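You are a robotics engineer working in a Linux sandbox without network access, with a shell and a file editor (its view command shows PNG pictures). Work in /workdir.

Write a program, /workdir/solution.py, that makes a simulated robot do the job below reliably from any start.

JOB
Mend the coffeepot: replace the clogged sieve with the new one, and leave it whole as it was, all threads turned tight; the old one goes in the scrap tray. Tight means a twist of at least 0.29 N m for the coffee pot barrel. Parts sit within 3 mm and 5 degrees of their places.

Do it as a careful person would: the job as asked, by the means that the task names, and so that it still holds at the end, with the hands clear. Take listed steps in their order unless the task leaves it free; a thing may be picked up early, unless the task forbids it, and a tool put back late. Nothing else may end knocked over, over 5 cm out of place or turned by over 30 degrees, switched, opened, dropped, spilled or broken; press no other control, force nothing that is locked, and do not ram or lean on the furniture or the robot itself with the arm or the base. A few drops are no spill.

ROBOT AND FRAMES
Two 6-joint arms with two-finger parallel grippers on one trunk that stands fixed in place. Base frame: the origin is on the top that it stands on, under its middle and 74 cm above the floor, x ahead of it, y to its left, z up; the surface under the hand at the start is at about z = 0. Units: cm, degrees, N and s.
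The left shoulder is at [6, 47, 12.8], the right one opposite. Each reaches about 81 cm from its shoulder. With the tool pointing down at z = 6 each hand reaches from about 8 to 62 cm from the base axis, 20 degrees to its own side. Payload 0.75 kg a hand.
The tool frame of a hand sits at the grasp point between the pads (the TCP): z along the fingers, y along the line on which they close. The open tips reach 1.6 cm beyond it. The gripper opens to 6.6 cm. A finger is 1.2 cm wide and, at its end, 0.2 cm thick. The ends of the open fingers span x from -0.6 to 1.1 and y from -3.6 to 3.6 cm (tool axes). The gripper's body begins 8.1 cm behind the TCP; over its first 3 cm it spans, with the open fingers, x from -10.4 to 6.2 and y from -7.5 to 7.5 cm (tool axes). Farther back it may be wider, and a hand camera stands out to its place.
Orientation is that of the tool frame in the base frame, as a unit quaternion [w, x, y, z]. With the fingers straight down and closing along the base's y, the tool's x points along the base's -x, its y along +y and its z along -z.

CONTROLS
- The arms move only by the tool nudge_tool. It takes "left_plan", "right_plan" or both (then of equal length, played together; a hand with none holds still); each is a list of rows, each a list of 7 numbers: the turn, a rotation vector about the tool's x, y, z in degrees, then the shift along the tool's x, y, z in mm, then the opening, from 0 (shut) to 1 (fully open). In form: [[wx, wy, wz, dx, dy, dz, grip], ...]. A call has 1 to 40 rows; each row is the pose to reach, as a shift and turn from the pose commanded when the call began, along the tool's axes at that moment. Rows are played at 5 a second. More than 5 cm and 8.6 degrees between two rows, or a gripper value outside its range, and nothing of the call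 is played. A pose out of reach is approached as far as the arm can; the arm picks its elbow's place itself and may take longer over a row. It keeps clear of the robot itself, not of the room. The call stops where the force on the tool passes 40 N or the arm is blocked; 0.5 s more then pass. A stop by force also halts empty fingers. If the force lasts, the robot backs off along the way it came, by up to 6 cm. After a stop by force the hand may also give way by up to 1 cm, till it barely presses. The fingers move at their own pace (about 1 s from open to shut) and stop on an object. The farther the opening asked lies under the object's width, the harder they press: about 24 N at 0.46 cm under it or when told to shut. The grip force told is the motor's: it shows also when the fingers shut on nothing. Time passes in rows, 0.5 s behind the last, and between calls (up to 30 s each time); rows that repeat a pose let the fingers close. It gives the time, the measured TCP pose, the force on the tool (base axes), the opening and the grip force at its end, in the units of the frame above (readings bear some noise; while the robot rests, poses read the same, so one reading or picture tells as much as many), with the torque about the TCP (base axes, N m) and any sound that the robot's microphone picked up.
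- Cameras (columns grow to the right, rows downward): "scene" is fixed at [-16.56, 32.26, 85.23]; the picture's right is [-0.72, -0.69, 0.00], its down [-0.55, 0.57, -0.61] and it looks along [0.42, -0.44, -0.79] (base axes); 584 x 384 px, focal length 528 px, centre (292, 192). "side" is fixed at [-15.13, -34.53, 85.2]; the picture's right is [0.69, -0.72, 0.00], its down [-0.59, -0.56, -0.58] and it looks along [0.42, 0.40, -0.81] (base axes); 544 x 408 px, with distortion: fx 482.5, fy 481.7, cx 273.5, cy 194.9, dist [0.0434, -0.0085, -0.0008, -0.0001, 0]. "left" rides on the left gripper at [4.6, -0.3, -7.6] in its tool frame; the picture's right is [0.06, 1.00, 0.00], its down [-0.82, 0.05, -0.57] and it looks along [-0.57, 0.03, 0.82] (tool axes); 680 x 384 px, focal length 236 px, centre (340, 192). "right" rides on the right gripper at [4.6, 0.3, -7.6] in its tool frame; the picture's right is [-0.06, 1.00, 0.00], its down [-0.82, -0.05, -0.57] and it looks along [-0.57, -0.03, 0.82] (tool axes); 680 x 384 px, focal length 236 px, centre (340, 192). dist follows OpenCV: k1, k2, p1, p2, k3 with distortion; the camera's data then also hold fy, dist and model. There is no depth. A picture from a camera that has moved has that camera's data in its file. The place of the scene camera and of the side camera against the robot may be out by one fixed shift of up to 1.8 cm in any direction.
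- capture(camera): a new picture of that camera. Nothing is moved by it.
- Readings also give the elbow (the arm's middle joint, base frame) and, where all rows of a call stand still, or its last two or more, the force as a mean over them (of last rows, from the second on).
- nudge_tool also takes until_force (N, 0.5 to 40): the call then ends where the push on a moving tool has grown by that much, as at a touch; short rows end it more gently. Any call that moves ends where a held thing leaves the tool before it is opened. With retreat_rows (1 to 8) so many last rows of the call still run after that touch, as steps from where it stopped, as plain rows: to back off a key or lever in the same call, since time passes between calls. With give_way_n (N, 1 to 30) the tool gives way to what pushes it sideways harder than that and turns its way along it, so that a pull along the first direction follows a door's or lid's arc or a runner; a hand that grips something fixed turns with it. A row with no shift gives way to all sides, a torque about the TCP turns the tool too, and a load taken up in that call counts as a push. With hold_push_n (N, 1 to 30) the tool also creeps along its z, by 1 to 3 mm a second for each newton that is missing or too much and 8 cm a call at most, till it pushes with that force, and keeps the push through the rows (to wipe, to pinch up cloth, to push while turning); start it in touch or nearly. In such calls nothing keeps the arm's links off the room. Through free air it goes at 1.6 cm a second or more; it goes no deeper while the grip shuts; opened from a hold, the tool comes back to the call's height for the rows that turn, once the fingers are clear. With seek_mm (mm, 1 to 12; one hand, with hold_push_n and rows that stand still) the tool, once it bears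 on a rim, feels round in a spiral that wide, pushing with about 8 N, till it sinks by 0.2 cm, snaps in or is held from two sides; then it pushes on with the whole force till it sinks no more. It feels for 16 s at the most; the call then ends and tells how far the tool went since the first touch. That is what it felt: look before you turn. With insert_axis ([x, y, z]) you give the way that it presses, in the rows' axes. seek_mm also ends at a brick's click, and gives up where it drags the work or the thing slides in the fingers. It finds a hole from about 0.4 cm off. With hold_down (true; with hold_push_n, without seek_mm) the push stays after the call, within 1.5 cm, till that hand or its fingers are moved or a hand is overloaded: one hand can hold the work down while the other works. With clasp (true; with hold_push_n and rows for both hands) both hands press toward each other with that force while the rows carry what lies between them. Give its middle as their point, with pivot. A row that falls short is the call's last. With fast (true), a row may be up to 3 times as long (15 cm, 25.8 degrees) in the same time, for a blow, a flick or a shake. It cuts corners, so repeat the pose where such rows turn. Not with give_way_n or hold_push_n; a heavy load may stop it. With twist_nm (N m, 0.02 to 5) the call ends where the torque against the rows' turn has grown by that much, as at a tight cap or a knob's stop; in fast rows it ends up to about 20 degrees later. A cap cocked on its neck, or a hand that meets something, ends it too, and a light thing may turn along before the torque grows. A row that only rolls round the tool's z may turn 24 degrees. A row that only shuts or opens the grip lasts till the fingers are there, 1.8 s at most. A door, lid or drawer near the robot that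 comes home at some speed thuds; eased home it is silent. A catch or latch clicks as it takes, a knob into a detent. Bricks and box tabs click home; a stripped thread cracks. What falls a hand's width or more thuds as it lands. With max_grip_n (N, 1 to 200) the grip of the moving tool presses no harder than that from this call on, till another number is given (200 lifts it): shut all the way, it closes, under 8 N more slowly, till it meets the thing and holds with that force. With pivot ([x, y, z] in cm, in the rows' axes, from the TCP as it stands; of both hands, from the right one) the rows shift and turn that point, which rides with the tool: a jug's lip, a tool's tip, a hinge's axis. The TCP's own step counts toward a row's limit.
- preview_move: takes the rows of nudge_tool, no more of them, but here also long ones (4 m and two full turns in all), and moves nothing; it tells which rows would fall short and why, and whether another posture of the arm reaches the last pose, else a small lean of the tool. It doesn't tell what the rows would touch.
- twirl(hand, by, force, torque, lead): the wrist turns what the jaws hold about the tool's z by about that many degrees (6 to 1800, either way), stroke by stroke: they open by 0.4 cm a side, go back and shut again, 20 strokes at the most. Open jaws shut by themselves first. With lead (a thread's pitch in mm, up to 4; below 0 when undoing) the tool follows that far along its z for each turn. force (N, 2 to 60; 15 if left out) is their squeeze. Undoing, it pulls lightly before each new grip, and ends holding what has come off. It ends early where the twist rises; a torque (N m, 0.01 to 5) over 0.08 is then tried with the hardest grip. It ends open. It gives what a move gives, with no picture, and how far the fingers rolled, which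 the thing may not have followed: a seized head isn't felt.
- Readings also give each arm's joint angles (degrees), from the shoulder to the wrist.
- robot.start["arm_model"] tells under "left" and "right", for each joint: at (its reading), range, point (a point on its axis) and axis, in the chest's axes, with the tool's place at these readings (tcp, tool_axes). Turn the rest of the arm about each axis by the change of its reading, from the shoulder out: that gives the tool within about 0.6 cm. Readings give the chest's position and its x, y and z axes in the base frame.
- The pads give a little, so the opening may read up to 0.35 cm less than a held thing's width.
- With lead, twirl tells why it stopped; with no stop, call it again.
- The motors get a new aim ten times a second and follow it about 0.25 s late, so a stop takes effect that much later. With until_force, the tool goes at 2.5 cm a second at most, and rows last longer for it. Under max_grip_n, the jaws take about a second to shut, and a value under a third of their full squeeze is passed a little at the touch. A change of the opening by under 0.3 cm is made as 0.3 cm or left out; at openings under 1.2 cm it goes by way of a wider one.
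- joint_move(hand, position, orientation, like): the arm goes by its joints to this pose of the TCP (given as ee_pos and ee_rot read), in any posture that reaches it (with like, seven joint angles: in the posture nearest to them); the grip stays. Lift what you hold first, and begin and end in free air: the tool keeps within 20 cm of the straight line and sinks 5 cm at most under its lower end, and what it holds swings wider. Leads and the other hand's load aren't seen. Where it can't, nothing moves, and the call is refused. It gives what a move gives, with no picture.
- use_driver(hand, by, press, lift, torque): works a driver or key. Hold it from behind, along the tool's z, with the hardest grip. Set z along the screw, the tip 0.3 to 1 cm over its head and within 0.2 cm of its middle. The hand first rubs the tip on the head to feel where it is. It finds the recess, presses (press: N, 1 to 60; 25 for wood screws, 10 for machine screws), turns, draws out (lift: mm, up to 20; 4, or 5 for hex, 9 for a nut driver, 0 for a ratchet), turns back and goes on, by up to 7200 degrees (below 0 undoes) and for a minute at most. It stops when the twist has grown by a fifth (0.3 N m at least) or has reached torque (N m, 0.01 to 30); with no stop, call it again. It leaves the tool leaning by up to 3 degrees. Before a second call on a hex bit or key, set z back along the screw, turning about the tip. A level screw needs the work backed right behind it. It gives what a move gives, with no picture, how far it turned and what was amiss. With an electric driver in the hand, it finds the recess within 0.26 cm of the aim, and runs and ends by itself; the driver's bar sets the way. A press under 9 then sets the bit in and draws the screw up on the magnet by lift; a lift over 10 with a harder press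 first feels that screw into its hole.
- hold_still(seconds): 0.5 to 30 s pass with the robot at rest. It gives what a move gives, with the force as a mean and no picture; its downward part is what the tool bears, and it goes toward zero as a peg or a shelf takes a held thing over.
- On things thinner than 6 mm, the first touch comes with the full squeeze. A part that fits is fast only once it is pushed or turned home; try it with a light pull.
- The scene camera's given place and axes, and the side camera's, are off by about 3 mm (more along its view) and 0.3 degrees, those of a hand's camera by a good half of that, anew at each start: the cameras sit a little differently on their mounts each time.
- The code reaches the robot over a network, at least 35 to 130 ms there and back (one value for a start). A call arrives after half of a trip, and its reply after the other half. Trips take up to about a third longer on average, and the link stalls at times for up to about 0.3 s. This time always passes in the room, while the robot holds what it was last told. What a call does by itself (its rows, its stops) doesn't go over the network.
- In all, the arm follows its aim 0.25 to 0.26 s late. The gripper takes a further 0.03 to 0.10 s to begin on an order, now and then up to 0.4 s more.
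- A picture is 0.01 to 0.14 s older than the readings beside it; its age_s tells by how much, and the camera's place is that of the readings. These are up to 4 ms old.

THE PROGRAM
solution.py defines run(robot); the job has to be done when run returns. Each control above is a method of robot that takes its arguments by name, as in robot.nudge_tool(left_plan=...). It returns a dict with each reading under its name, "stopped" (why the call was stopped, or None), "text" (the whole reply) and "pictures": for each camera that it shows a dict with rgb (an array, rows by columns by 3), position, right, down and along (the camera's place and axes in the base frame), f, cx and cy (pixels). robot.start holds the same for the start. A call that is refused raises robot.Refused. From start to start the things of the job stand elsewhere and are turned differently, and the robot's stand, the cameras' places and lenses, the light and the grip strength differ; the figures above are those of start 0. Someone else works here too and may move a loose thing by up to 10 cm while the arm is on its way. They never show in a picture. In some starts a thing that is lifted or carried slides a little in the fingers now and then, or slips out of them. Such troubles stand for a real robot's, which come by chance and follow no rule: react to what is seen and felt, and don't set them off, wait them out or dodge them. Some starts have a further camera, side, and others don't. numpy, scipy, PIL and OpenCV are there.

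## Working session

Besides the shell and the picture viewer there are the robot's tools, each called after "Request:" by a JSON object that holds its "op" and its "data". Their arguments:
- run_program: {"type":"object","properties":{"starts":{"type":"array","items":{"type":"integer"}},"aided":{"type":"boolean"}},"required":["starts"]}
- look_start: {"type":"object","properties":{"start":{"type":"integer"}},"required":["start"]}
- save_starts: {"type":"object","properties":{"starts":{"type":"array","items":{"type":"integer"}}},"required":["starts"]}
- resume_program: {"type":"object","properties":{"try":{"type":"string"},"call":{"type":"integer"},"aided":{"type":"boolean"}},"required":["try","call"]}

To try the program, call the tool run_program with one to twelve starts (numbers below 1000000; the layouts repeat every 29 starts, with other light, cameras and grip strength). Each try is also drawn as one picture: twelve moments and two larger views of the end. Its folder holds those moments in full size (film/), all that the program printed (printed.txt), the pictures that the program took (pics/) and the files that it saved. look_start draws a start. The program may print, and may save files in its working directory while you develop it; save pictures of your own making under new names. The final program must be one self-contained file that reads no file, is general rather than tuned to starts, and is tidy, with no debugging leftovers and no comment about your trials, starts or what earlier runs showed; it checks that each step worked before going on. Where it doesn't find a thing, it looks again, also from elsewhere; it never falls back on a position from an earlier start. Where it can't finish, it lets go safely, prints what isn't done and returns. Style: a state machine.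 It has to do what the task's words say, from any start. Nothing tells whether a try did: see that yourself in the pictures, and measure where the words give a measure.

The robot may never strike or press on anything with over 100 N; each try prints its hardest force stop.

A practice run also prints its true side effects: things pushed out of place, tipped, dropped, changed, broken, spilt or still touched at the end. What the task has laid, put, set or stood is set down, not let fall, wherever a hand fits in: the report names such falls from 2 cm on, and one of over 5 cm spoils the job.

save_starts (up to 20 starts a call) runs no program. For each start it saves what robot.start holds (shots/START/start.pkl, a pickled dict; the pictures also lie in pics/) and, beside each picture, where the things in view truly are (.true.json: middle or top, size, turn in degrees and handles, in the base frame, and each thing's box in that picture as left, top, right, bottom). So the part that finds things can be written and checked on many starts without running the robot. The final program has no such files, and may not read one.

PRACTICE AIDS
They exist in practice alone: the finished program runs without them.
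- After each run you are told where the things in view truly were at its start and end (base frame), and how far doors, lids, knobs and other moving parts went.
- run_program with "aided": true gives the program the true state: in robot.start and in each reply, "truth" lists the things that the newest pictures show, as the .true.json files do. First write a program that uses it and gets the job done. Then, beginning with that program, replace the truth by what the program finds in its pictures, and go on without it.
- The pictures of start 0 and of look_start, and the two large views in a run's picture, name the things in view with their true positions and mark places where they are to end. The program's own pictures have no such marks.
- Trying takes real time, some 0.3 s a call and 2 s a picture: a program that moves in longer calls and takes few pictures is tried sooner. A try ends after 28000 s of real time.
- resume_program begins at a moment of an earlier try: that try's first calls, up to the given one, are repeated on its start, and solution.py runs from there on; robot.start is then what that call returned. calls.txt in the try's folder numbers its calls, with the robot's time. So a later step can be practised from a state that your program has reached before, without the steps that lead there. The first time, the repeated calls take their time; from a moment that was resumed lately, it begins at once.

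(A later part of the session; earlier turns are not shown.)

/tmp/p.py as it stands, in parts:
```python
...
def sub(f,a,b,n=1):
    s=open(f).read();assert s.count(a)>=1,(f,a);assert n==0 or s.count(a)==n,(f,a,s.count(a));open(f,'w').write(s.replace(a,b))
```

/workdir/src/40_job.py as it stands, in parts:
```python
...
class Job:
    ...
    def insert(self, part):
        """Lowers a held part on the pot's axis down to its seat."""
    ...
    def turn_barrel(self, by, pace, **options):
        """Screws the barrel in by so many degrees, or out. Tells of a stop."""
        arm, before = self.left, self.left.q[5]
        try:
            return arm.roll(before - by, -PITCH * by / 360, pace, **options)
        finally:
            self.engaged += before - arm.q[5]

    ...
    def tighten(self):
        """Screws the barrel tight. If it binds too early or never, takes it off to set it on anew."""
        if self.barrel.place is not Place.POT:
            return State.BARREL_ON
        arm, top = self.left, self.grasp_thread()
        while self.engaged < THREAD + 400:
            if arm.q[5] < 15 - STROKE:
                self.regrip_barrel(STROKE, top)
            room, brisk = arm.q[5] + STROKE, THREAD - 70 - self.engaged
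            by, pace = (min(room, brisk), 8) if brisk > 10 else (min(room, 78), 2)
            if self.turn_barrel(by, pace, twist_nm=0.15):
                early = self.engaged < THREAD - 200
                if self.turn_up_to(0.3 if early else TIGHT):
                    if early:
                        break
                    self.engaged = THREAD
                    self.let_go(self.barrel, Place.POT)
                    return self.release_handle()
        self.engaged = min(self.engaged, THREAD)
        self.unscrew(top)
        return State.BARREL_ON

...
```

View /workdir/runs/036_start10/film.png

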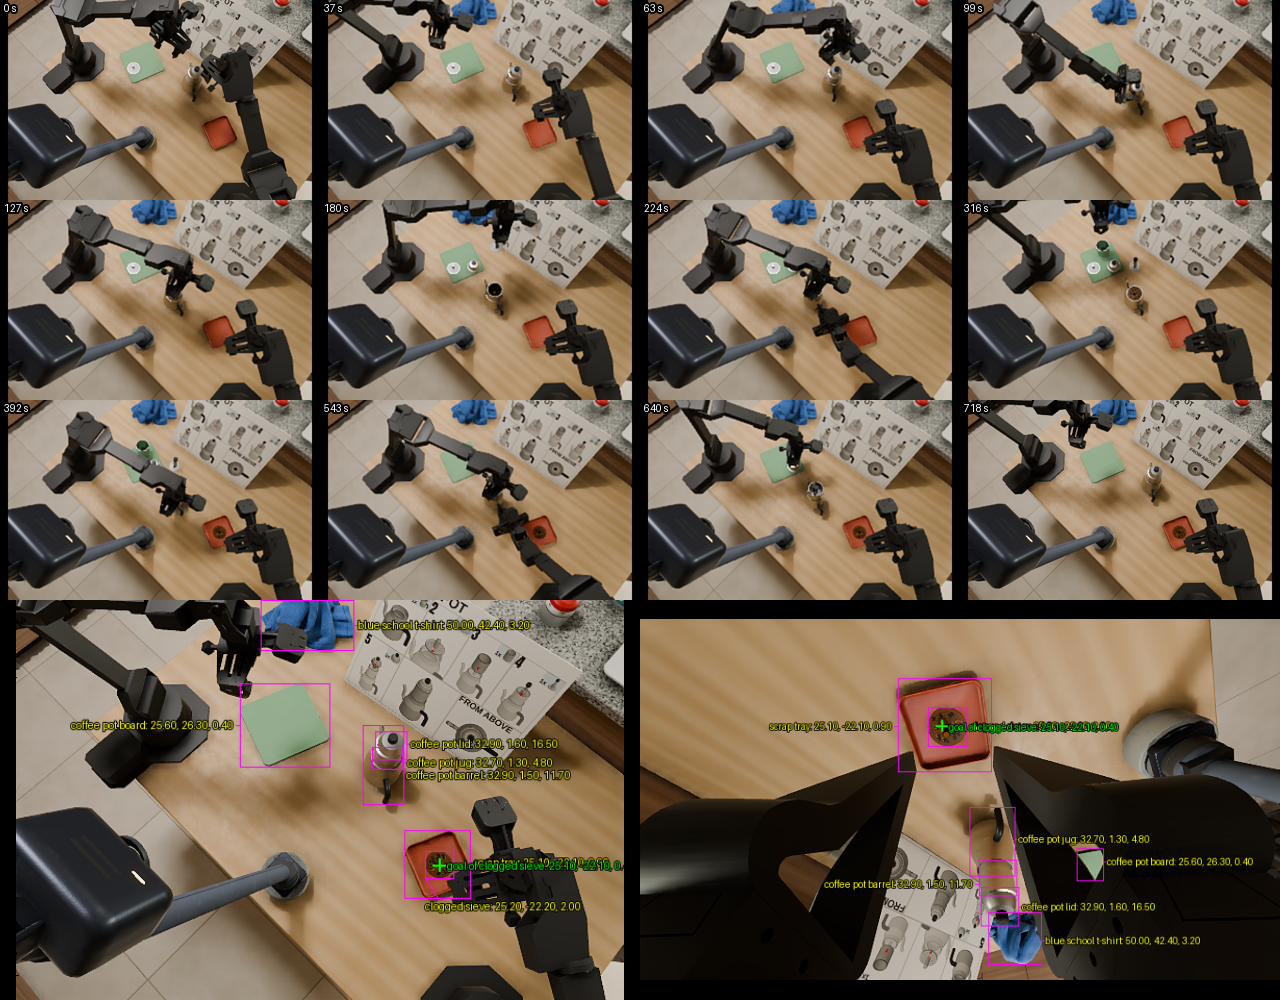

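```bash
cd /workdir; for d in runs/032_* runs/036_*; do echo $d $(grep PIC $d/out.txt | tail -1 | cut -c1-220); done
```

```text
runs/032_start1 550 PIC l jug[19.4,1.2,4.8] y-132 t0 new[19.5,1.4,9.8] y-27 t0 tam[19.5,1.4,12.5] y-126 t0 lid[19.6,1.4,16.5] y151 t0 bar[19.5,1.5,11.7] y130 t0 old[22.2,-19.4,2.0] y-132 t0
runs/032_start10 249 PIC r jug[23.0,2.3,4.8] y14 t0 new[20.3,26.6,2.4] y-4 t0 tam[13.3,16.2,4.0] y7 t0 lid[27.8,20.3,3.1] y32 t0 bar[22.7,2.2,11.7] y14 t0
runs/032_start11 522 PIC l jug[30.7,-1.1,4.8] y-125 t0 new[30.7,-0.9,9.8] y-148 t0 tam[30.8,-0.9,12.6] y-149 t0 lid[30.8,-0.9,16.5] y-121 t0 bar[30.8,-0.8,11.7] y148 t0
runs/032_start5 520 PIC l jug[24.7,-0.7,4.8] y-161 t0 new[24.9,-0.6,9.8] y-40 t0 tam[24.9,-0.7,12.5] y-154 t0 lid[25.0,-0.6,16.5] y-158 t0 bar[24.9,-0.6,11.7] y91 t0 old[28.3,-21.6,2.0] y-146 t0
runs/032_start6 545 PIC l jug[30.8,-5.1,4.8] y-76 t0 new[30.8,-4.8,9.8] y-103 t0 tam[30.7,-4.8,12.6] y-43 t0 lid[30.7,-4.8,16.5] y-73 t0 bar[30.7,-4.8,11.7] y-167 t0 old[27.4,-23.3,2.0] y-114 t0
runs/032_start7 549 PIC l jug[32.2,1.3,4.8] y-123 t0 new[32.3,1.5,9.8] y-80 t0 tam[32.3,1.5,12.6] y-122 t0 lid[32.4,1.6,16.5] y-128 t0 bar[32.3,1.6,11.7] y91 t0 old[30.1,-22.3,2.0] y-145 t0
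runs/032_start8 547 PIC l jug[35.1,-5.2,4.8] y-113 t0 new[35.2,-5.0,9.8] y-166 t0 lid[35.2,-4.9,16.5] y-110 t0 bar[35.2,-4.9,11.7] y140 t0 old[22.8,-25.2,2.0] y-130 t0
runs/032_start9 596 PIC l jug[28.8,4.3,4.8] y-118 t0 new[28.9,4.5,9.8] y21 t0 tam[28.9,4.5,12.6] y-115 t0 lid[29.0,4.5,16.5] y-114 t0 bar[28.9,4.6,11.7] y136 t0 old[19.2,-16.4,2.0] y-117 t0
runs/036_start10 529 PIC l jug[32.7,1.3,4.8] y-133 t0 new[32.9,1.5,9.8] y-77 t0 tam[32.9,1.5,12.6] y-97 t0 lid[32.9,1.6,16.5] y-124 t0 bar[32.9,1.5,11.7] y138 t0
runs/036_start9 538 PIC l jug[28.5,4.7,4.8] y-116 t0 new[28.5,4.9,9.8] y26 t0 lid[28.6,5.0,16.5] y-115 t0 bar[28.6,4.9,11.7] y155 t0
```

```bash
cd /workdir && W=170 ./o 036_start9 '' 'new tam lid old' | sed -n '/STATE TIGHTEN/,/STATE TAMPER_IN/p' | grep -v 'trim<\|fit\|dq' | head -90
```

```text
#### STATE TIGHTEN call 366
== tighten [] call 366 engaged 0
== hold_handle [] call 366 engaged 0
367 l go<pass_over 499s [22.63  1.72 22.95] z [ 0.1 -0.3] q7 0 F [-4.9 15.5 -8. ] Tz -0.02 w 6.6 0.1   
368 l go<pass_over 503s [19.73 27.1  26.52] z [ 0.2 -0.8] q7 0 F [ 4.  -7.7  4.5] Tz 0.01 w 6.6 0.1   
369 r go<pass_over 505s [ 16.55 -12.37  22.02] z [11.1 25.7] q7 8 F [1.2 0.7 5.3] Tz 0.02 w 3.04 0.0   
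371 PIC r jug[23.5,1.7,4.8] y-112 t0 bar[23.6,2.0,12.3] y168 t0
372 r sweep<hold_handle 509s [18.51 -9.49 10.23] z [18.2 45.1] q7 -17 F [0.6 2.  5.3] Tz 0.04 w 3.04 0.0   
373 r grip<hold_handle 511s [18.54 -9.63 10.08] z [18.4 45.1] q7 -17 F [0.  1.6 5. ] Tz 0.03 w 3.56 0.1   
374 r go<settle 512s [19.38 -7.48  8.42] z [18.3 45.1] q7 -13 F [-2.7 -7.4  3. ] Tz -0.01 w 3.56 0.1   
376 PIC r jug[23.5,1.7,4.8] y-112 t0 bar[23.6,2.0,12.3] y168 t0
377 r go<settle 515s [20.59 -4.77  5.62] z [18.1 45.1] q7 -9 F [-3.1 -7.7  4. ] Tz -0.01 w 3.56 0.1   
378 r grip<hold_handle 516s [20.64 -4.6   5.71] z [18.1 45.5] q7 -8 F [-2.6 -3.2  6.1] Tz 0.0 w 1.12 32.8   
   -> pot [23.39  2.36  0.  ] handle -112.0 tray [ 18.8 -16.    0. ]
379 l go<pass_over 520s [23.59  2.48 22.08] z [-0.5  1.1] q7 -0 F [-6.  15.9 -7.4] Tz 0.02 w 6.6 0.0   
380 l go<pass_over 521s [23.39  2.27 21.73] z [-0.2  0.5] q7 -0 F [  6.8 -17.4   6. ] Tz 0.02 w 6.6 0.0   
382 PIC l jug[23.5,1.7,4.8] y-112 t0 bar[23.6,2.0,12.3] y168 t0
383 l go<settle 524s [22.69  1.86 18.24] z [ 0.1 -0.4] q7 0 F [  6.  -15.4   3.8] Tz 0.0 w 6.6 0.1   
385 PIC l jug[23.5,1.8,4.8] y-112 t0 bar[23.7,2.0,12.3] y168 t0
393 l ease<close_on 534s [22.65  1.89 14.44] z [ 0.4 -1. ] q7 0 F [  4.8 -11.5   3. ] Tz -0.02 w 6.6 0.0   
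394 l grip<close_on 535s [22.68  1.91 14.44] z [ 0.4 -0.9] q7 0 F [ 2.9 -6.7  0.9] Tz 0.04 w 5.81 32.5   
395 l roll<turn_barrel 542s [22.7   2.06 14.29] z [ 0.3 -0.8] q7 -160 F [-3.1 10.2  2.5] Tz 0.09 w 5.81 33.2 {'twist_nm': 0.15}  
396 l ease<regrip_barrel 543s [22.7   2.06 14.29] z [ 0.2 -0.8] q7 -160 F [-2.6  8.4  0.5] Tz 0.09 w 5.81 32.6   
397 l grip<regrip_barrel 544s [22.74  1.94 14.28] z [ 0.3 -1. ] q7 -160 F [0.  1.1 1.2] Tz -0.04 w 6.6 0.2   
398 l roll<regrip_barrel 549s [22.75  1.87 14.27] z [ 0.5 -1.2] q7 160 F [ 0.6 -1.8  0.6] Tz 0.02 w 6.6 0.1   
401 l grip<regrip_barrel 552s [22.78  1.87 14.35] z [-0.  -0.3] q7 160 F [-2.6  5.2  2.7] Tz 0.0 w 5.84 33.0   
402 l roll<turn_barrel 562s [23.03  1.94 14.09] z [ 0.1 -0.2] q7 -151 F [0.  0.9 6.3] Tz 0.08 w 5.84 32.8 {'twist_nm': 0.15}  
403 l roll<turn_barrel 563s [23.02  1.92 14.07] z [ 0.1 -0.3] q7 -159 F [ 1.4 -2.5  9.1] Tz 0.1 w 5.81 32.7 {'twist_nm': 0.15}  
404 l ease<regrip_barrel 564s [23.02  1.92 14.07] z [ 0.1 -0.3] q7 -160 F [-0.6  0.6  3.1] Tz 0.08 w 5.81 33.0   
405 l grip<regrip_barrel 565s [23.01  1.92 14.07] z [ 0.1 -0.2] q7 -160 F [0.4 1.4 1.2] Tz -0.01 w 6.6 0.1   
406 l roll<regrip_barrel 570s [23.    1.93 13.92] z [ 0.1 -0.1] q7 159 F [-0.4  1.6  0.4] Tz -0.01 w 6.6 0.0   
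408 l grip<regrip_barrel 572s [22.82  1.96 13.87] z [0.2 0.1] q7 160 F [ 2.  -0.2  0.7] Tz -0.05 w 5.87 32.4   
409 l roll<turn_barrel 578s [22.92  2.09 13.73] z [0.1 0.4] q7 -10 F [ 2.5 -2.9 11.7] Tz 0.05 w 5.87 32.3 {'twist_nm': 0.15}  
410 l roll<turn_barrel 587s [23.01  2.02 13.68] z [0.3 0.2] q7 -88 F [0.4 2.3 7.8] Tz 0.26 w 5.87 32.1 {'twist_nm': 0.15}  
411 l roll<turn_barrel 590s [23.    2.01 13.65] z [0.1 0.1] q7 -97 F [-0.2  1.2 -0.2] Tz -0.11 w 5.81 30.1 {'twist_nm': 0.15} stopped in row 6 (left hand): the torque gre
== turn_up_to [0.5] call 411 engaged 737
412 l turn_up_to<g 592s [23.    2.01 13.65] z [0.1 0.1] q7 -97 F [-0.1 -0.6  0.5] Tz 0.22 w 5.81 30.1   
413 l turn_up_to<g 593s [23.02  2.02 13.65] z [-0.   0.1] q7 -98 F [-0.5 -2.6  0.7] Tz 0.49 w 5.81 30.2   
414 l turn_up_to<g 594s [23.04  2.   13.66] z [0.  0.1] q7 -99 F [-2.4  6.2  0.2] Tz 0.53 w 5.81 30.2   
415 l ease<let_go 595s [23.05  2.   13.67] z [0.1 0.1] q7 -99 F [-1.1  2.8 -0.5] Tz -0.05 w 5.81 30.0   
416 l grip<let_go 596s [23.05  2.   13.66] z [0.  0.1] q7 -99 F [0.3 1.4 0.4] Tz -0.02 w 6.6 0.2   
417 l go<let_go 598s [22.99  2.   17.77] z [-0.1  0.6] q7 -99 F [-5.7 11.6 -5.2] Tz 0.01 w 6.6 0.2   
== release_handle [] call 417 engaged 720
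418 r grip<release_handle 600s [20.69 -4.37  5.68] z [17.9 45.5] q7 -7 F [-0.8  1.1 -2. ] Tz -0.06 w 3.63 0.1   
419 r go<release_handle 602s [18.7  -9.92  9.67] z [18.3 45.8] q7 -11 F [ 4.   8.4 -6. ] Tz -0.01 w 3.63 0.0   
420 r sweep<release_handle 606s [ 20.03 -26.94  26.17] z [-0.   0.6] q7 -3 F [ 0.9  0.9 -5.8] Tz 0.01 w 3.63 0.0   
#### STATE TAMPER_IN call 420
```

```bash
cd /workdir && cat /tmp/p.py; python3 - <<'E'
import sys; sys.path.insert(0,'/tmp')
from p import sub
sub('src/40_job.py',"if self.turn_barrel(by, pace, twist_nm=0.15):","if self.turn_barrel(by, pace, twist_nm=0.15) or arm.twist > 0.2:")
E
./mk log main
```

```text
import re
def sub(f,a,b,n=1):
    s=open(f).read();assert s.count(a)>=1,(f,a);assert n==0 or s.count(a)==n,(f,a,s.count(a));open(f,'w').write(s.replace(a,b))
```

Request:
{"op": "run_program", "data": {"starts": [15,17,18,21,25,26,28,12], "aided": true}}

```text
start 15: the program ran to its end; ended at 755 s after 527 calls; force stops 0; side effects: none; picture: runs/037_start15/film.png
truly, at the start (base frame, cm): coffee pot jug middle [25.5, -1.7, 4.8], turned -24.0 degrees; new sieve middle [21.2, 15.8, 2.4], turned -111.0 degrees; coffee pot lid middle [25.2, -1.6, 16.5], turned -24.0 degrees; coffee pot barrel middle [25.2, -1.6, 11.7], turned -24.0 degrees; pasado scrap top [22.7, -21.4, 0.4], turned -113.0 degrees; coffee pot leaflet middle [49.3, -9.9, 13.3], turned -92.0 degrees; scrap tray middle [22.7, -21.4, 0.9], turned -113.0 degrees; coffee pot board middle [26.5, 21.5, 0.4], turned -83.0 degrees
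truly, at the end (base frame, cm): coffee pot jug middle [25.7, -2.1, 4.8], turned -27.0 degrees; new sieve middle [25.3, -2.1, 9.8], turned -21.0 degrees; coffee pot lid middle [25.4, -2.0, 16.5], turned -25.0 degrees; coffee pot barrel middle [25.4, -2.0, 11.7], turned -150.0 degrees; clogged sieve middle [23.0, -21.0, 2.0], turned -110.0 degrees; pasado scrap top [22.7, -21.4, 0.4], turned -113.0 degrees; scrap tray middle [22.7, -21.4, 0.9], turned -113.0 degrees; coffee pot board middle [26.5, 21.5, 0.4], turned -83.0 degrees; coffee pot leaflet middle [49.3, -9.9, 13.3], turned -92.0 degrees; blue school t-shirt middle [50.0, 42.4, 3.2], its own corners (two of the hem, then the upper outer ends) [[42.1, 42.0, 0.1], [49.3, 42.8, 0.1], [54.9, 32.6, 0.1], [44.5, 50.1, 0.1]], the middle of its top edge [58.4, 40.2, 0.5], 20% lying open

start 17: the program ran to its end; ended at 723 s after 520 calls; force stops 0; side effects: none; picture: runs/037_start17/film.png
truly, at the start (base frame, cm): coffee pot jug middle [31.9, -4.4, 4.8], turned -57.0 degrees; new sieve middle [19.7, 17.1, 2.3], turned 118.0 degrees; coffee pot lid middle [31.7, -4.2, 16.5], turned -57.0 degrees; coffee pot barrel middle [31.7, -4.2, 11.7], turned -57.0 degrees; pasado scrap top [23.7, -23.5, 0.4], turned -61.0 degrees; scrap tray middle [23.7, -23.5, 0.9], turned -61.0 degrees; coffee pot leaflet middle [52.1, 6.5, 13.3], turned -90.0 degrees; coffee pot board middle [29.2, 24.6, 0.4], turned -99.0 degrees
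truly, at the end (base frame, cm): coffee pot jug middle [31.6, -4.4, 4.8], turned -62.0 degrees; new sieve middle [31.5, -4.2, 9.8], turned 88.0 degrees; coffee pot lid middle [31.5, -4.2, 16.5], turned -57.0 degrees; coffee pot barrel middle [31.5, -4.2, 11.7], turned 153.0 degrees; clogged sieve middle [24.4, -24.2, 2.0], turned -114.0 degrees; pasado scrap top [23.8, -23.5, 0.4], turned -61.0 degrees; scrap tray middle [23.8, -23.5, 0.9], turned -61.0 degrees; coffee pot board middle [29.2, 24.6, 0.4], turned -99.0 degrees; blue school t-shirt middle [50.0, 42.4, 3.2], its own corners (two of the hem, then the upper outer ends) [[42.1, 41.9, 0.1], [49.3, 42.8, 0.1], [54.9, 32.6, 0.1], [44.5, 50.1, 0.1]], the middle of its top edge [58.4, 40.2, 0.5], 20% lying open; coffee pot leaflet middle [52.1, 6.5, 13.3], turned -90.0 degrees

start 18: the program ran to its end; ended at 731 s after 517 calls; force stops 0; side effects: none; picture: runs/037_start18/film.png
truly, at the start (base frame, cm): coffee pot jug middle [35.1, -0.1, 4.8], turned -112.0 degrees; new sieve middle [20.4, 17.5, 2.2], turned 104.0 degrees; coffee pot lid middle [35.2, 0.2, 16.5], turned -112.0 degrees; coffee pot barrel middle [35.2, 0.2, 11.7], turned -112.0 degrees; pasado scrap top [24.8, -20.9, 0.4], turned -114.0 degrees; scrap tray middle [24.8, -20.9, 0.9], turned -114.0 degrees; coffee pot board middle [29.7, 25.3, 0.4], turned -88.0 degrees; coffee pot leaflet middle [55.0, -3.1, 13.3], turned -91.0 degrees
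truly, at the end (base frame, cm): coffee pot jug middle [35.3, 0.0, 4.8], turned -110.0 degrees; new sieve middle [35.4, 0.2, 9.8], turned 6.0 degrees; coffee pot lid middle [35.5, 0.3, 16.5], turned -109.0 degrees; coffee pot barrel middle [35.4, 0.3, 11.7], turned -110.0 degrees; clogged sieve middle [25.0, -21.2, 2.0], turned -137.0 degrees; pasado scrap top [24.8, -20.9, 0.4], turned -114.0 degrees; scrap tray middle [24.8, -20.9, 0.9], turned -114.0 degrees; coffee pot board middle [29.7, 25.3, 0.4], turned -88.0 degrees; pan support middle [17.7, -47.7, -9.7], turned -90.0 degrees; blue school t-shirt middle [50.0, 42.4, 3.2], its own corners (two of the hem, then the upper outer ends) [[42.1, 42.0, 0.1], [49.3, 42.8, 0.1], [54.9, 32.6, 0.1], [44.5, 50.1, 0.1]], the middle of its top edge [58.4, 40.2, 0.5], 20% lying open; pan support board middle [26.2, -43.5, -13.2], turned -90.0 degrees; pan support middle [34.7, -47.7, -9.7], turned -90.0 degrees
truly, parts that move: dial turns from 0 (shut) to 355 (open) degrees: 0 at the start, 0 to 0 on the way, 0 at the end

start 21: the program ran to its end; ended at 757 s after 553 calls; force stops 0; side effects: none; picture: runs/037_start21/film.png
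truly, at the start (base frame, cm): coffee pot jug middle [33.3, -5.3, 4.8], turned -130.0 degrees; new sieve middle [23.4, 25.0, 2.4], turned -145.0 degrees; coffee pot lid middle [33.5, -5.1, 16.5], turned -130.0 degrees; coffee pot barrel middle [33.5, -5.1, 11.7], turned -130.0 degrees; pasado scrap top [25.8, -24.3, 0.4], turned -103.0 degrees; scrap tray middle [25.8, -24.3, 0.9], turned -103.0 degrees; coffee pot leaflet middle [54.1, -5.0, 13.3], turned -90.0 degrees; coffee pot board middle [24.2, 25.2, 0.4], turned -71.0 degrees
truly, at the end (base frame, cm): coffee pot jug middle [33.5, -6.0, 4.8], turned -133.0 degrees; new sieve middle [33.6, -5.8, 9.8], turned 180.0 degrees; coffee pot lid middle [33.7, -5.7, 16.5], turned -127.0 degrees; coffee pot barrel middle [33.7, -5.7, 11.7], turned -169.0 degrees; clogged sieve middle [25.9, -24.1, 2.0], turned -142.0 degrees; pasado scrap top [25.8, -24.3, 0.4], turned -103.0 degrees; coffee pot board middle [24.2, 25.2, 0.4], turned -71.0 degrees; scrap tray middle [25.8, -24.3, 0.9], turned -103.0 degrees; blue school t-shirt middle [50.0, 42.4, 3.2], its own corners (two of the hem, then the upper outer ends) [[42.1, 41.9, 0.1], [49.3, 42.8, 0.1], [54.9, 32.6, 0.1], [44.5, 50.1, 0.1]], the middle of its top edge [58.4, 40.2, 0.5], 20% lying open; coffee pot leaflet middle [54.1, -5.0, 13.3], turned -90.0 degrees

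start 25: the program ran to its end; ended at 716 s after 515 calls; force stops 0; side effects: none; picture: runs/037_start25/film.png
truly, at the start (base frame, cm): coffee pot jug middle [17.9, -4.5, 4.8], turned -85.0 degrees; new sieve middle [22.8, 17.6, 2.2], turned 132.0 degrees; coffee pot lid middle [17.9, -4.2, 16.5], turned -85.0 degrees; coffee pot barrel middle [17.9, -4.2, 11.7], turned -85.0 degrees; pasado scrap top [23.9, -24.8, 0.4], turned -79.0 degrees; scrap tray middle [23.9, -24.8, 0.9], turned -79.0 degrees; blue school t-shirt middle [50.0, 42.4, 3.2], its own corners (two of the hem, then the upper outer ends) [[42.1, 41.9, 0.1], [49.3, 42.8, 0.1], [54.9, 32.6, 0.1], [44.5, 50.1, 0.1]], the middle of its top edge [58.4, 40.2, 0.5], 20% lying open; coffee pot board middle [27.7, 26.5, 0.4], turned -97.0 degrees; coffee pot leaflet middle [53.5, 0.6, 13.3], turned -79.0 degrees
truly, at the end (base frame, cm): coffee pot jug middle [16.8, -4.7, 4.8], turned -85.0 degrees; new sieve middle [16.8, -4.5, 9.8], turned 76.0 degrees; coffee pot lid middle [16.9, -4.4, 16.5], turned -114.0 degrees; coffee pot barrel middle [16.8, -4.4, 11.7], turned -174.0 degrees; clogged sieve middle [24.2, -24.7, 2.0], turned -118.0 degrees; pasado scrap top [23.9, -24.7, 0.4], turned -78.0 degrees; scrap tray middle [23.9, -24.7, 0.9], turned -78.0 degrees; coffee pot board middle [27.7, 26.5, 0.4], turned -97.0 degrees; blue school t-shirt middle [50.0, 42.4, 3.2], its own corners (two of the hem, then the upper outer ends) [[42.1, 41.9, 0.1], [49.3, 42.8, 0.1], [54.9, 32.6, 0.1], [44.5, 50.1, 0.1]], the middle of its top edge [58.4, 40.2, 0.5], 20% lying open

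start 26: the program ran to its end; ended at 765 s after 534 calls; force stops 0; side effects: none; picture: runs/037_start26/film.png
truly, at the start (base frame, cm): coffee pot jug middle [14.6, 3.8, 4.8], turned -92.0 degrees; new sieve middle [20.4, 18.0, 2.4], turned -148.0 degrees; coffee pot lid middle [14.6, 4.1, 16.5], turned -92.0 degrees; coffee pot barrel middle [14.6, 4.1, 11.7], turned -92.0 degrees; pasado scrap top [25.0, -16.6, 0.4], turned -96.0 degrees; coffee pot leaflet middle [48.9, -5.8, 13.3], turned -98.0 degrees; coffee pot board middle [23.5, 26.6, 0.4], turned -72.0 degrees; scrap tray middle [25.0, -16.6, 0.9], turned -96.0 degrees; blue school t-shirt middle [45.0, 47.4, 3.2], its own corners (two of the hem, then the upper outer ends) [[37.1, 46.9, 0.1], [44.3, 47.8, 0.1], [50.0, 37.6, 0.1], [39.5, 55.1, 0.1]], the middle of its top edge [53.4, 45.2, 0.5], 20% lying open
truly, at the end (base frame, cm): coffee pot jug middle [14.9, 3.4, 4.8], turned -100.0 degrees; new sieve middle [15.0, 3.6, 9.8], turned -74.0 degrees; coffee pot lid middle [15.0, 3.7, 16.5], turned -96.0 degrees; coffee pot barrel middle [14.9, 3.7, 11.7], turned -129.0 degrees; clogged sieve middle [25.2, -16.3, 2.0], turned -105.0 degrees; pasado scrap top [25.2, -16.4, 0.4], turned -96.0 degrees; coffee pot board middle [23.5, 26.6, 0.4], turned -72.0 degrees; scrap tray middle [25.2, -16.4, 0.9], turned -96.0 degrees; coffee pot leaflet middle [48.9, -5.8, 13.3], turned -98.0 degrees; blue school t-shirt middle [45.0, 47.4, 3.2], its own corners (two of the hem, then the upper outer ends) [[37.1, 46.9, 0.1], [44.3, 47.8, 0.1], [50.0, 37.6, 0.1], [39.5, 55.1, 0.1]], the middle of its top edge [53.4, 45.2, 0.5], 20% lying open
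truly, parts that move: dial turns from 0 (shut) to 355 (open) degrees: 0 at the start, 0 to 0 on the way, 0 at the end

start 28: the program ran to its end; ended at 719 s after 519 calls; force stops 0; side effects: none; picture: runs/037_start28/film.png
truly, at the start (base frame, cm): coffee pot jug middle [36.3, 1.3, 4.8], turned -106.0 degrees; new sieve middle [22.1, 22.9, 2.4], turned -3.0 degrees; coffee pot lid middle [36.3, 1.6, 16.5], turned -106.0 degrees; coffee pot barrel middle [36.3, 1.6, 11.7], turned -106.0 degrees; pasado scrap top [30.4, -19.8, 0.4], turned -93.0 degrees; scrap tray middle [30.4, -19.8, 0.9], turned -93.0 degrees; coffee pot board middle [27.2, 28.7, 0.4], turned -92.0 degrees; coffee pot leaflet middle [54.2, -3.6, 13.3], turned -90.0 degrees
truly, at the end (base frame, cm): coffee pot jug middle [36.2, 0.7, 4.8], turned -111.0 degrees; new sieve middle [36.3, 1.0, 9.8], turned -56.0 degrees; coffee pot lid middle [36.3, 1.0, 16.5], turned -167.0 degrees; coffee pot barrel middle [36.3, 1.0, 11.7], turned 129.0 degrees; clogged sieve middle [30.5, -19.2, 2.0], turned -128.0 degrees; pasado scrap top [30.5, -19.6, 0.4], turned -93.0 degrees; coffee pot board middle [27.3, 28.6, 0.4], turned -92.0 degrees; scrap tray middle [30.5, -19.6, 0.9], turned -93.0 degrees; blue school t-shirt middle [50.0, 47.4, 3.2], its own corners (two of the hem, then the upper outer ends) [[42.1, 46.9, 0.1], [49.3, 47.8, 0.1], [55.0, 37.6, 0.1], [44.5, 55.1, 0.1]], the middle of its top edge [58.4, 45.2, 0.5], 20% lying open
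truly, parts that move: dial turns from 0 (shut) to 355 (open) degrees: 0 at the start, 0 to 0 on the way, 0 at the end

start 12: the program ran to its end; ended at 721 s after 524 calls; force stops 0; side effects: none; picture: runs/037_start12/film.png
truly, at the start (base frame, cm): coffee pot jug middle [18.2, 5.9, 4.8], turned -140.0 degrees; new sieve middle [26.4, 23.6, 2.4], turned -98.0 degrees; coffee pot lid middle [18.4, 6.1, 16.5], turned -140.0 degrees; coffee pot barrel middle [18.4, 6.1, 11.7], turned -140.0 degrees; pasado scrap top [17.2, -19.5, 0.4], turned -62.0 degrees; coffee pot board middle [24.7, 25.7, 0.4], turned -93.0 degrees; coffee pot leaflet middle [47.4, 7.1, 13.3], turned -93.0 degrees; blue school t-shirt middle [45.0, 47.4, 3.2], its own corners (two of the hem, then the upper outer ends) [[37.1, 47.0, 0.1], [44.3, 47.8, 0.1], [49.9, 37.6, 0.1], [39.5, 55.1, 0.1]], the middle of its top edge [53.4, 45.2, 0.5], 20% lying open; scrap tray middle [17.2, -19.5, 0.9], turned -62.0 degrees
truly, at the end (base frame, cm): coffee pot jug middle [18.4, 6.1, 4.8], turned -151.0 degrees; new sieve middle [18.7, 6.3, 9.8], turned 178.0 degrees; coffee pot lid middle [18.7, 6.3, 16.5], turned -115.0 degrees; coffee pot barrel middle [18.7, 6.3, 11.7], turned 77.0 degrees; clogged sieve middle [17.2, -19.3, 2.0], turned -119.0 degrees; pasado scrap top [17.2, -19.5, 0.4], turned -62.0 degrees; coffee pot board middle [24.7, 25.7, 0.4], turned -93.0 degrees; scrap tray middle [17.2, -19.5, 0.9], turned -62.0 degrees; coffee pot leaflet middle [47.4, 7.1, 13.3], turned -93.0 degrees; blue school t-shirt middle [45.0, 47.4, 3.2], its own corners (two of the hem, then the upper outer ends) [[37.1, 47.0, 0.1], [44.3, 47.8, 0.1], [49.9, 37.6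, 0.1], [39.5, 55.1, 0.1]], the middle of its top edge [53.4, 45.2, 0.5], 20% lying open; pan support board middle [21.2, -38.5, -13.2], turned -90.0 degrees
truly, parts that move: dial turns from 0 (shut) to 355 (open) degrees: 0 at the start, 0 to 0 on the way, 0 at the end
```

```bash
cd /workdir && ./sm 037; cp -r src src_v3; for d in runs/037_*; do echo $d; grep -h 'is_seated\|stands_at\|== find \|search_table\|search_pot' $d/out.txt | cut -d' ' -f2 | sort | uniq -c | tr '\n' ' '; echo; done
```

```text
037_start12 last=RETURN_POT  Tz=0.57 grip 25.5  737 []
037_start15 last=RETURN_POT  Tz=0.54 grip 31.7  725 []
037_start17 last=RETURN_POT  Tz=0.55 grip 31.7  750 []
037_start18 last=RETURN_POT  Tz=0.51 grip 26.3  727 []
037_start21 last=RETURN_POT  Tz=0.55 grip 31.3  727 ['SIEVE_IN@284: the new sieve is no longer where it was']
037_start25 last=RETURN_POT  Tz=0.52 grip 25.1  786 []
037_start26 last=RETURN_POT  Tz=0.55 grip 32.8  725 []
037_start28 last=RETURN_POT  Tz=0.52 grip 29.8  726 []
runs/037_start12
      5 is_seated       2 search_pot       1 search_table       4 stands_at_spot 
runs/037_start15
      5 is_seated       2 search_pot       1 search_table       4 stands_at_spot 
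runs/037_start17
      5 is_seated       2 search_pot       1 search_table       4 stands_at_spot 
runs/037_start18
      5 is_seated       2 search_pot       1 search_table       4 stands_at_spot 
runs/037_start21
      5 is_seated       2 search_pot       1 search_table       4 stands_at_spot 
runs/037_start25
      5 is_seated       2 search_pot       1 search_table       4 stands_at_spot 
runs/037_start26
      5 is_seated       2 search_pot       1 search_table       4 stands_at_spot 
runs/037_start28
      5 is_seated       2 search_pot       1 search_table       4 stands_at_spot 
```

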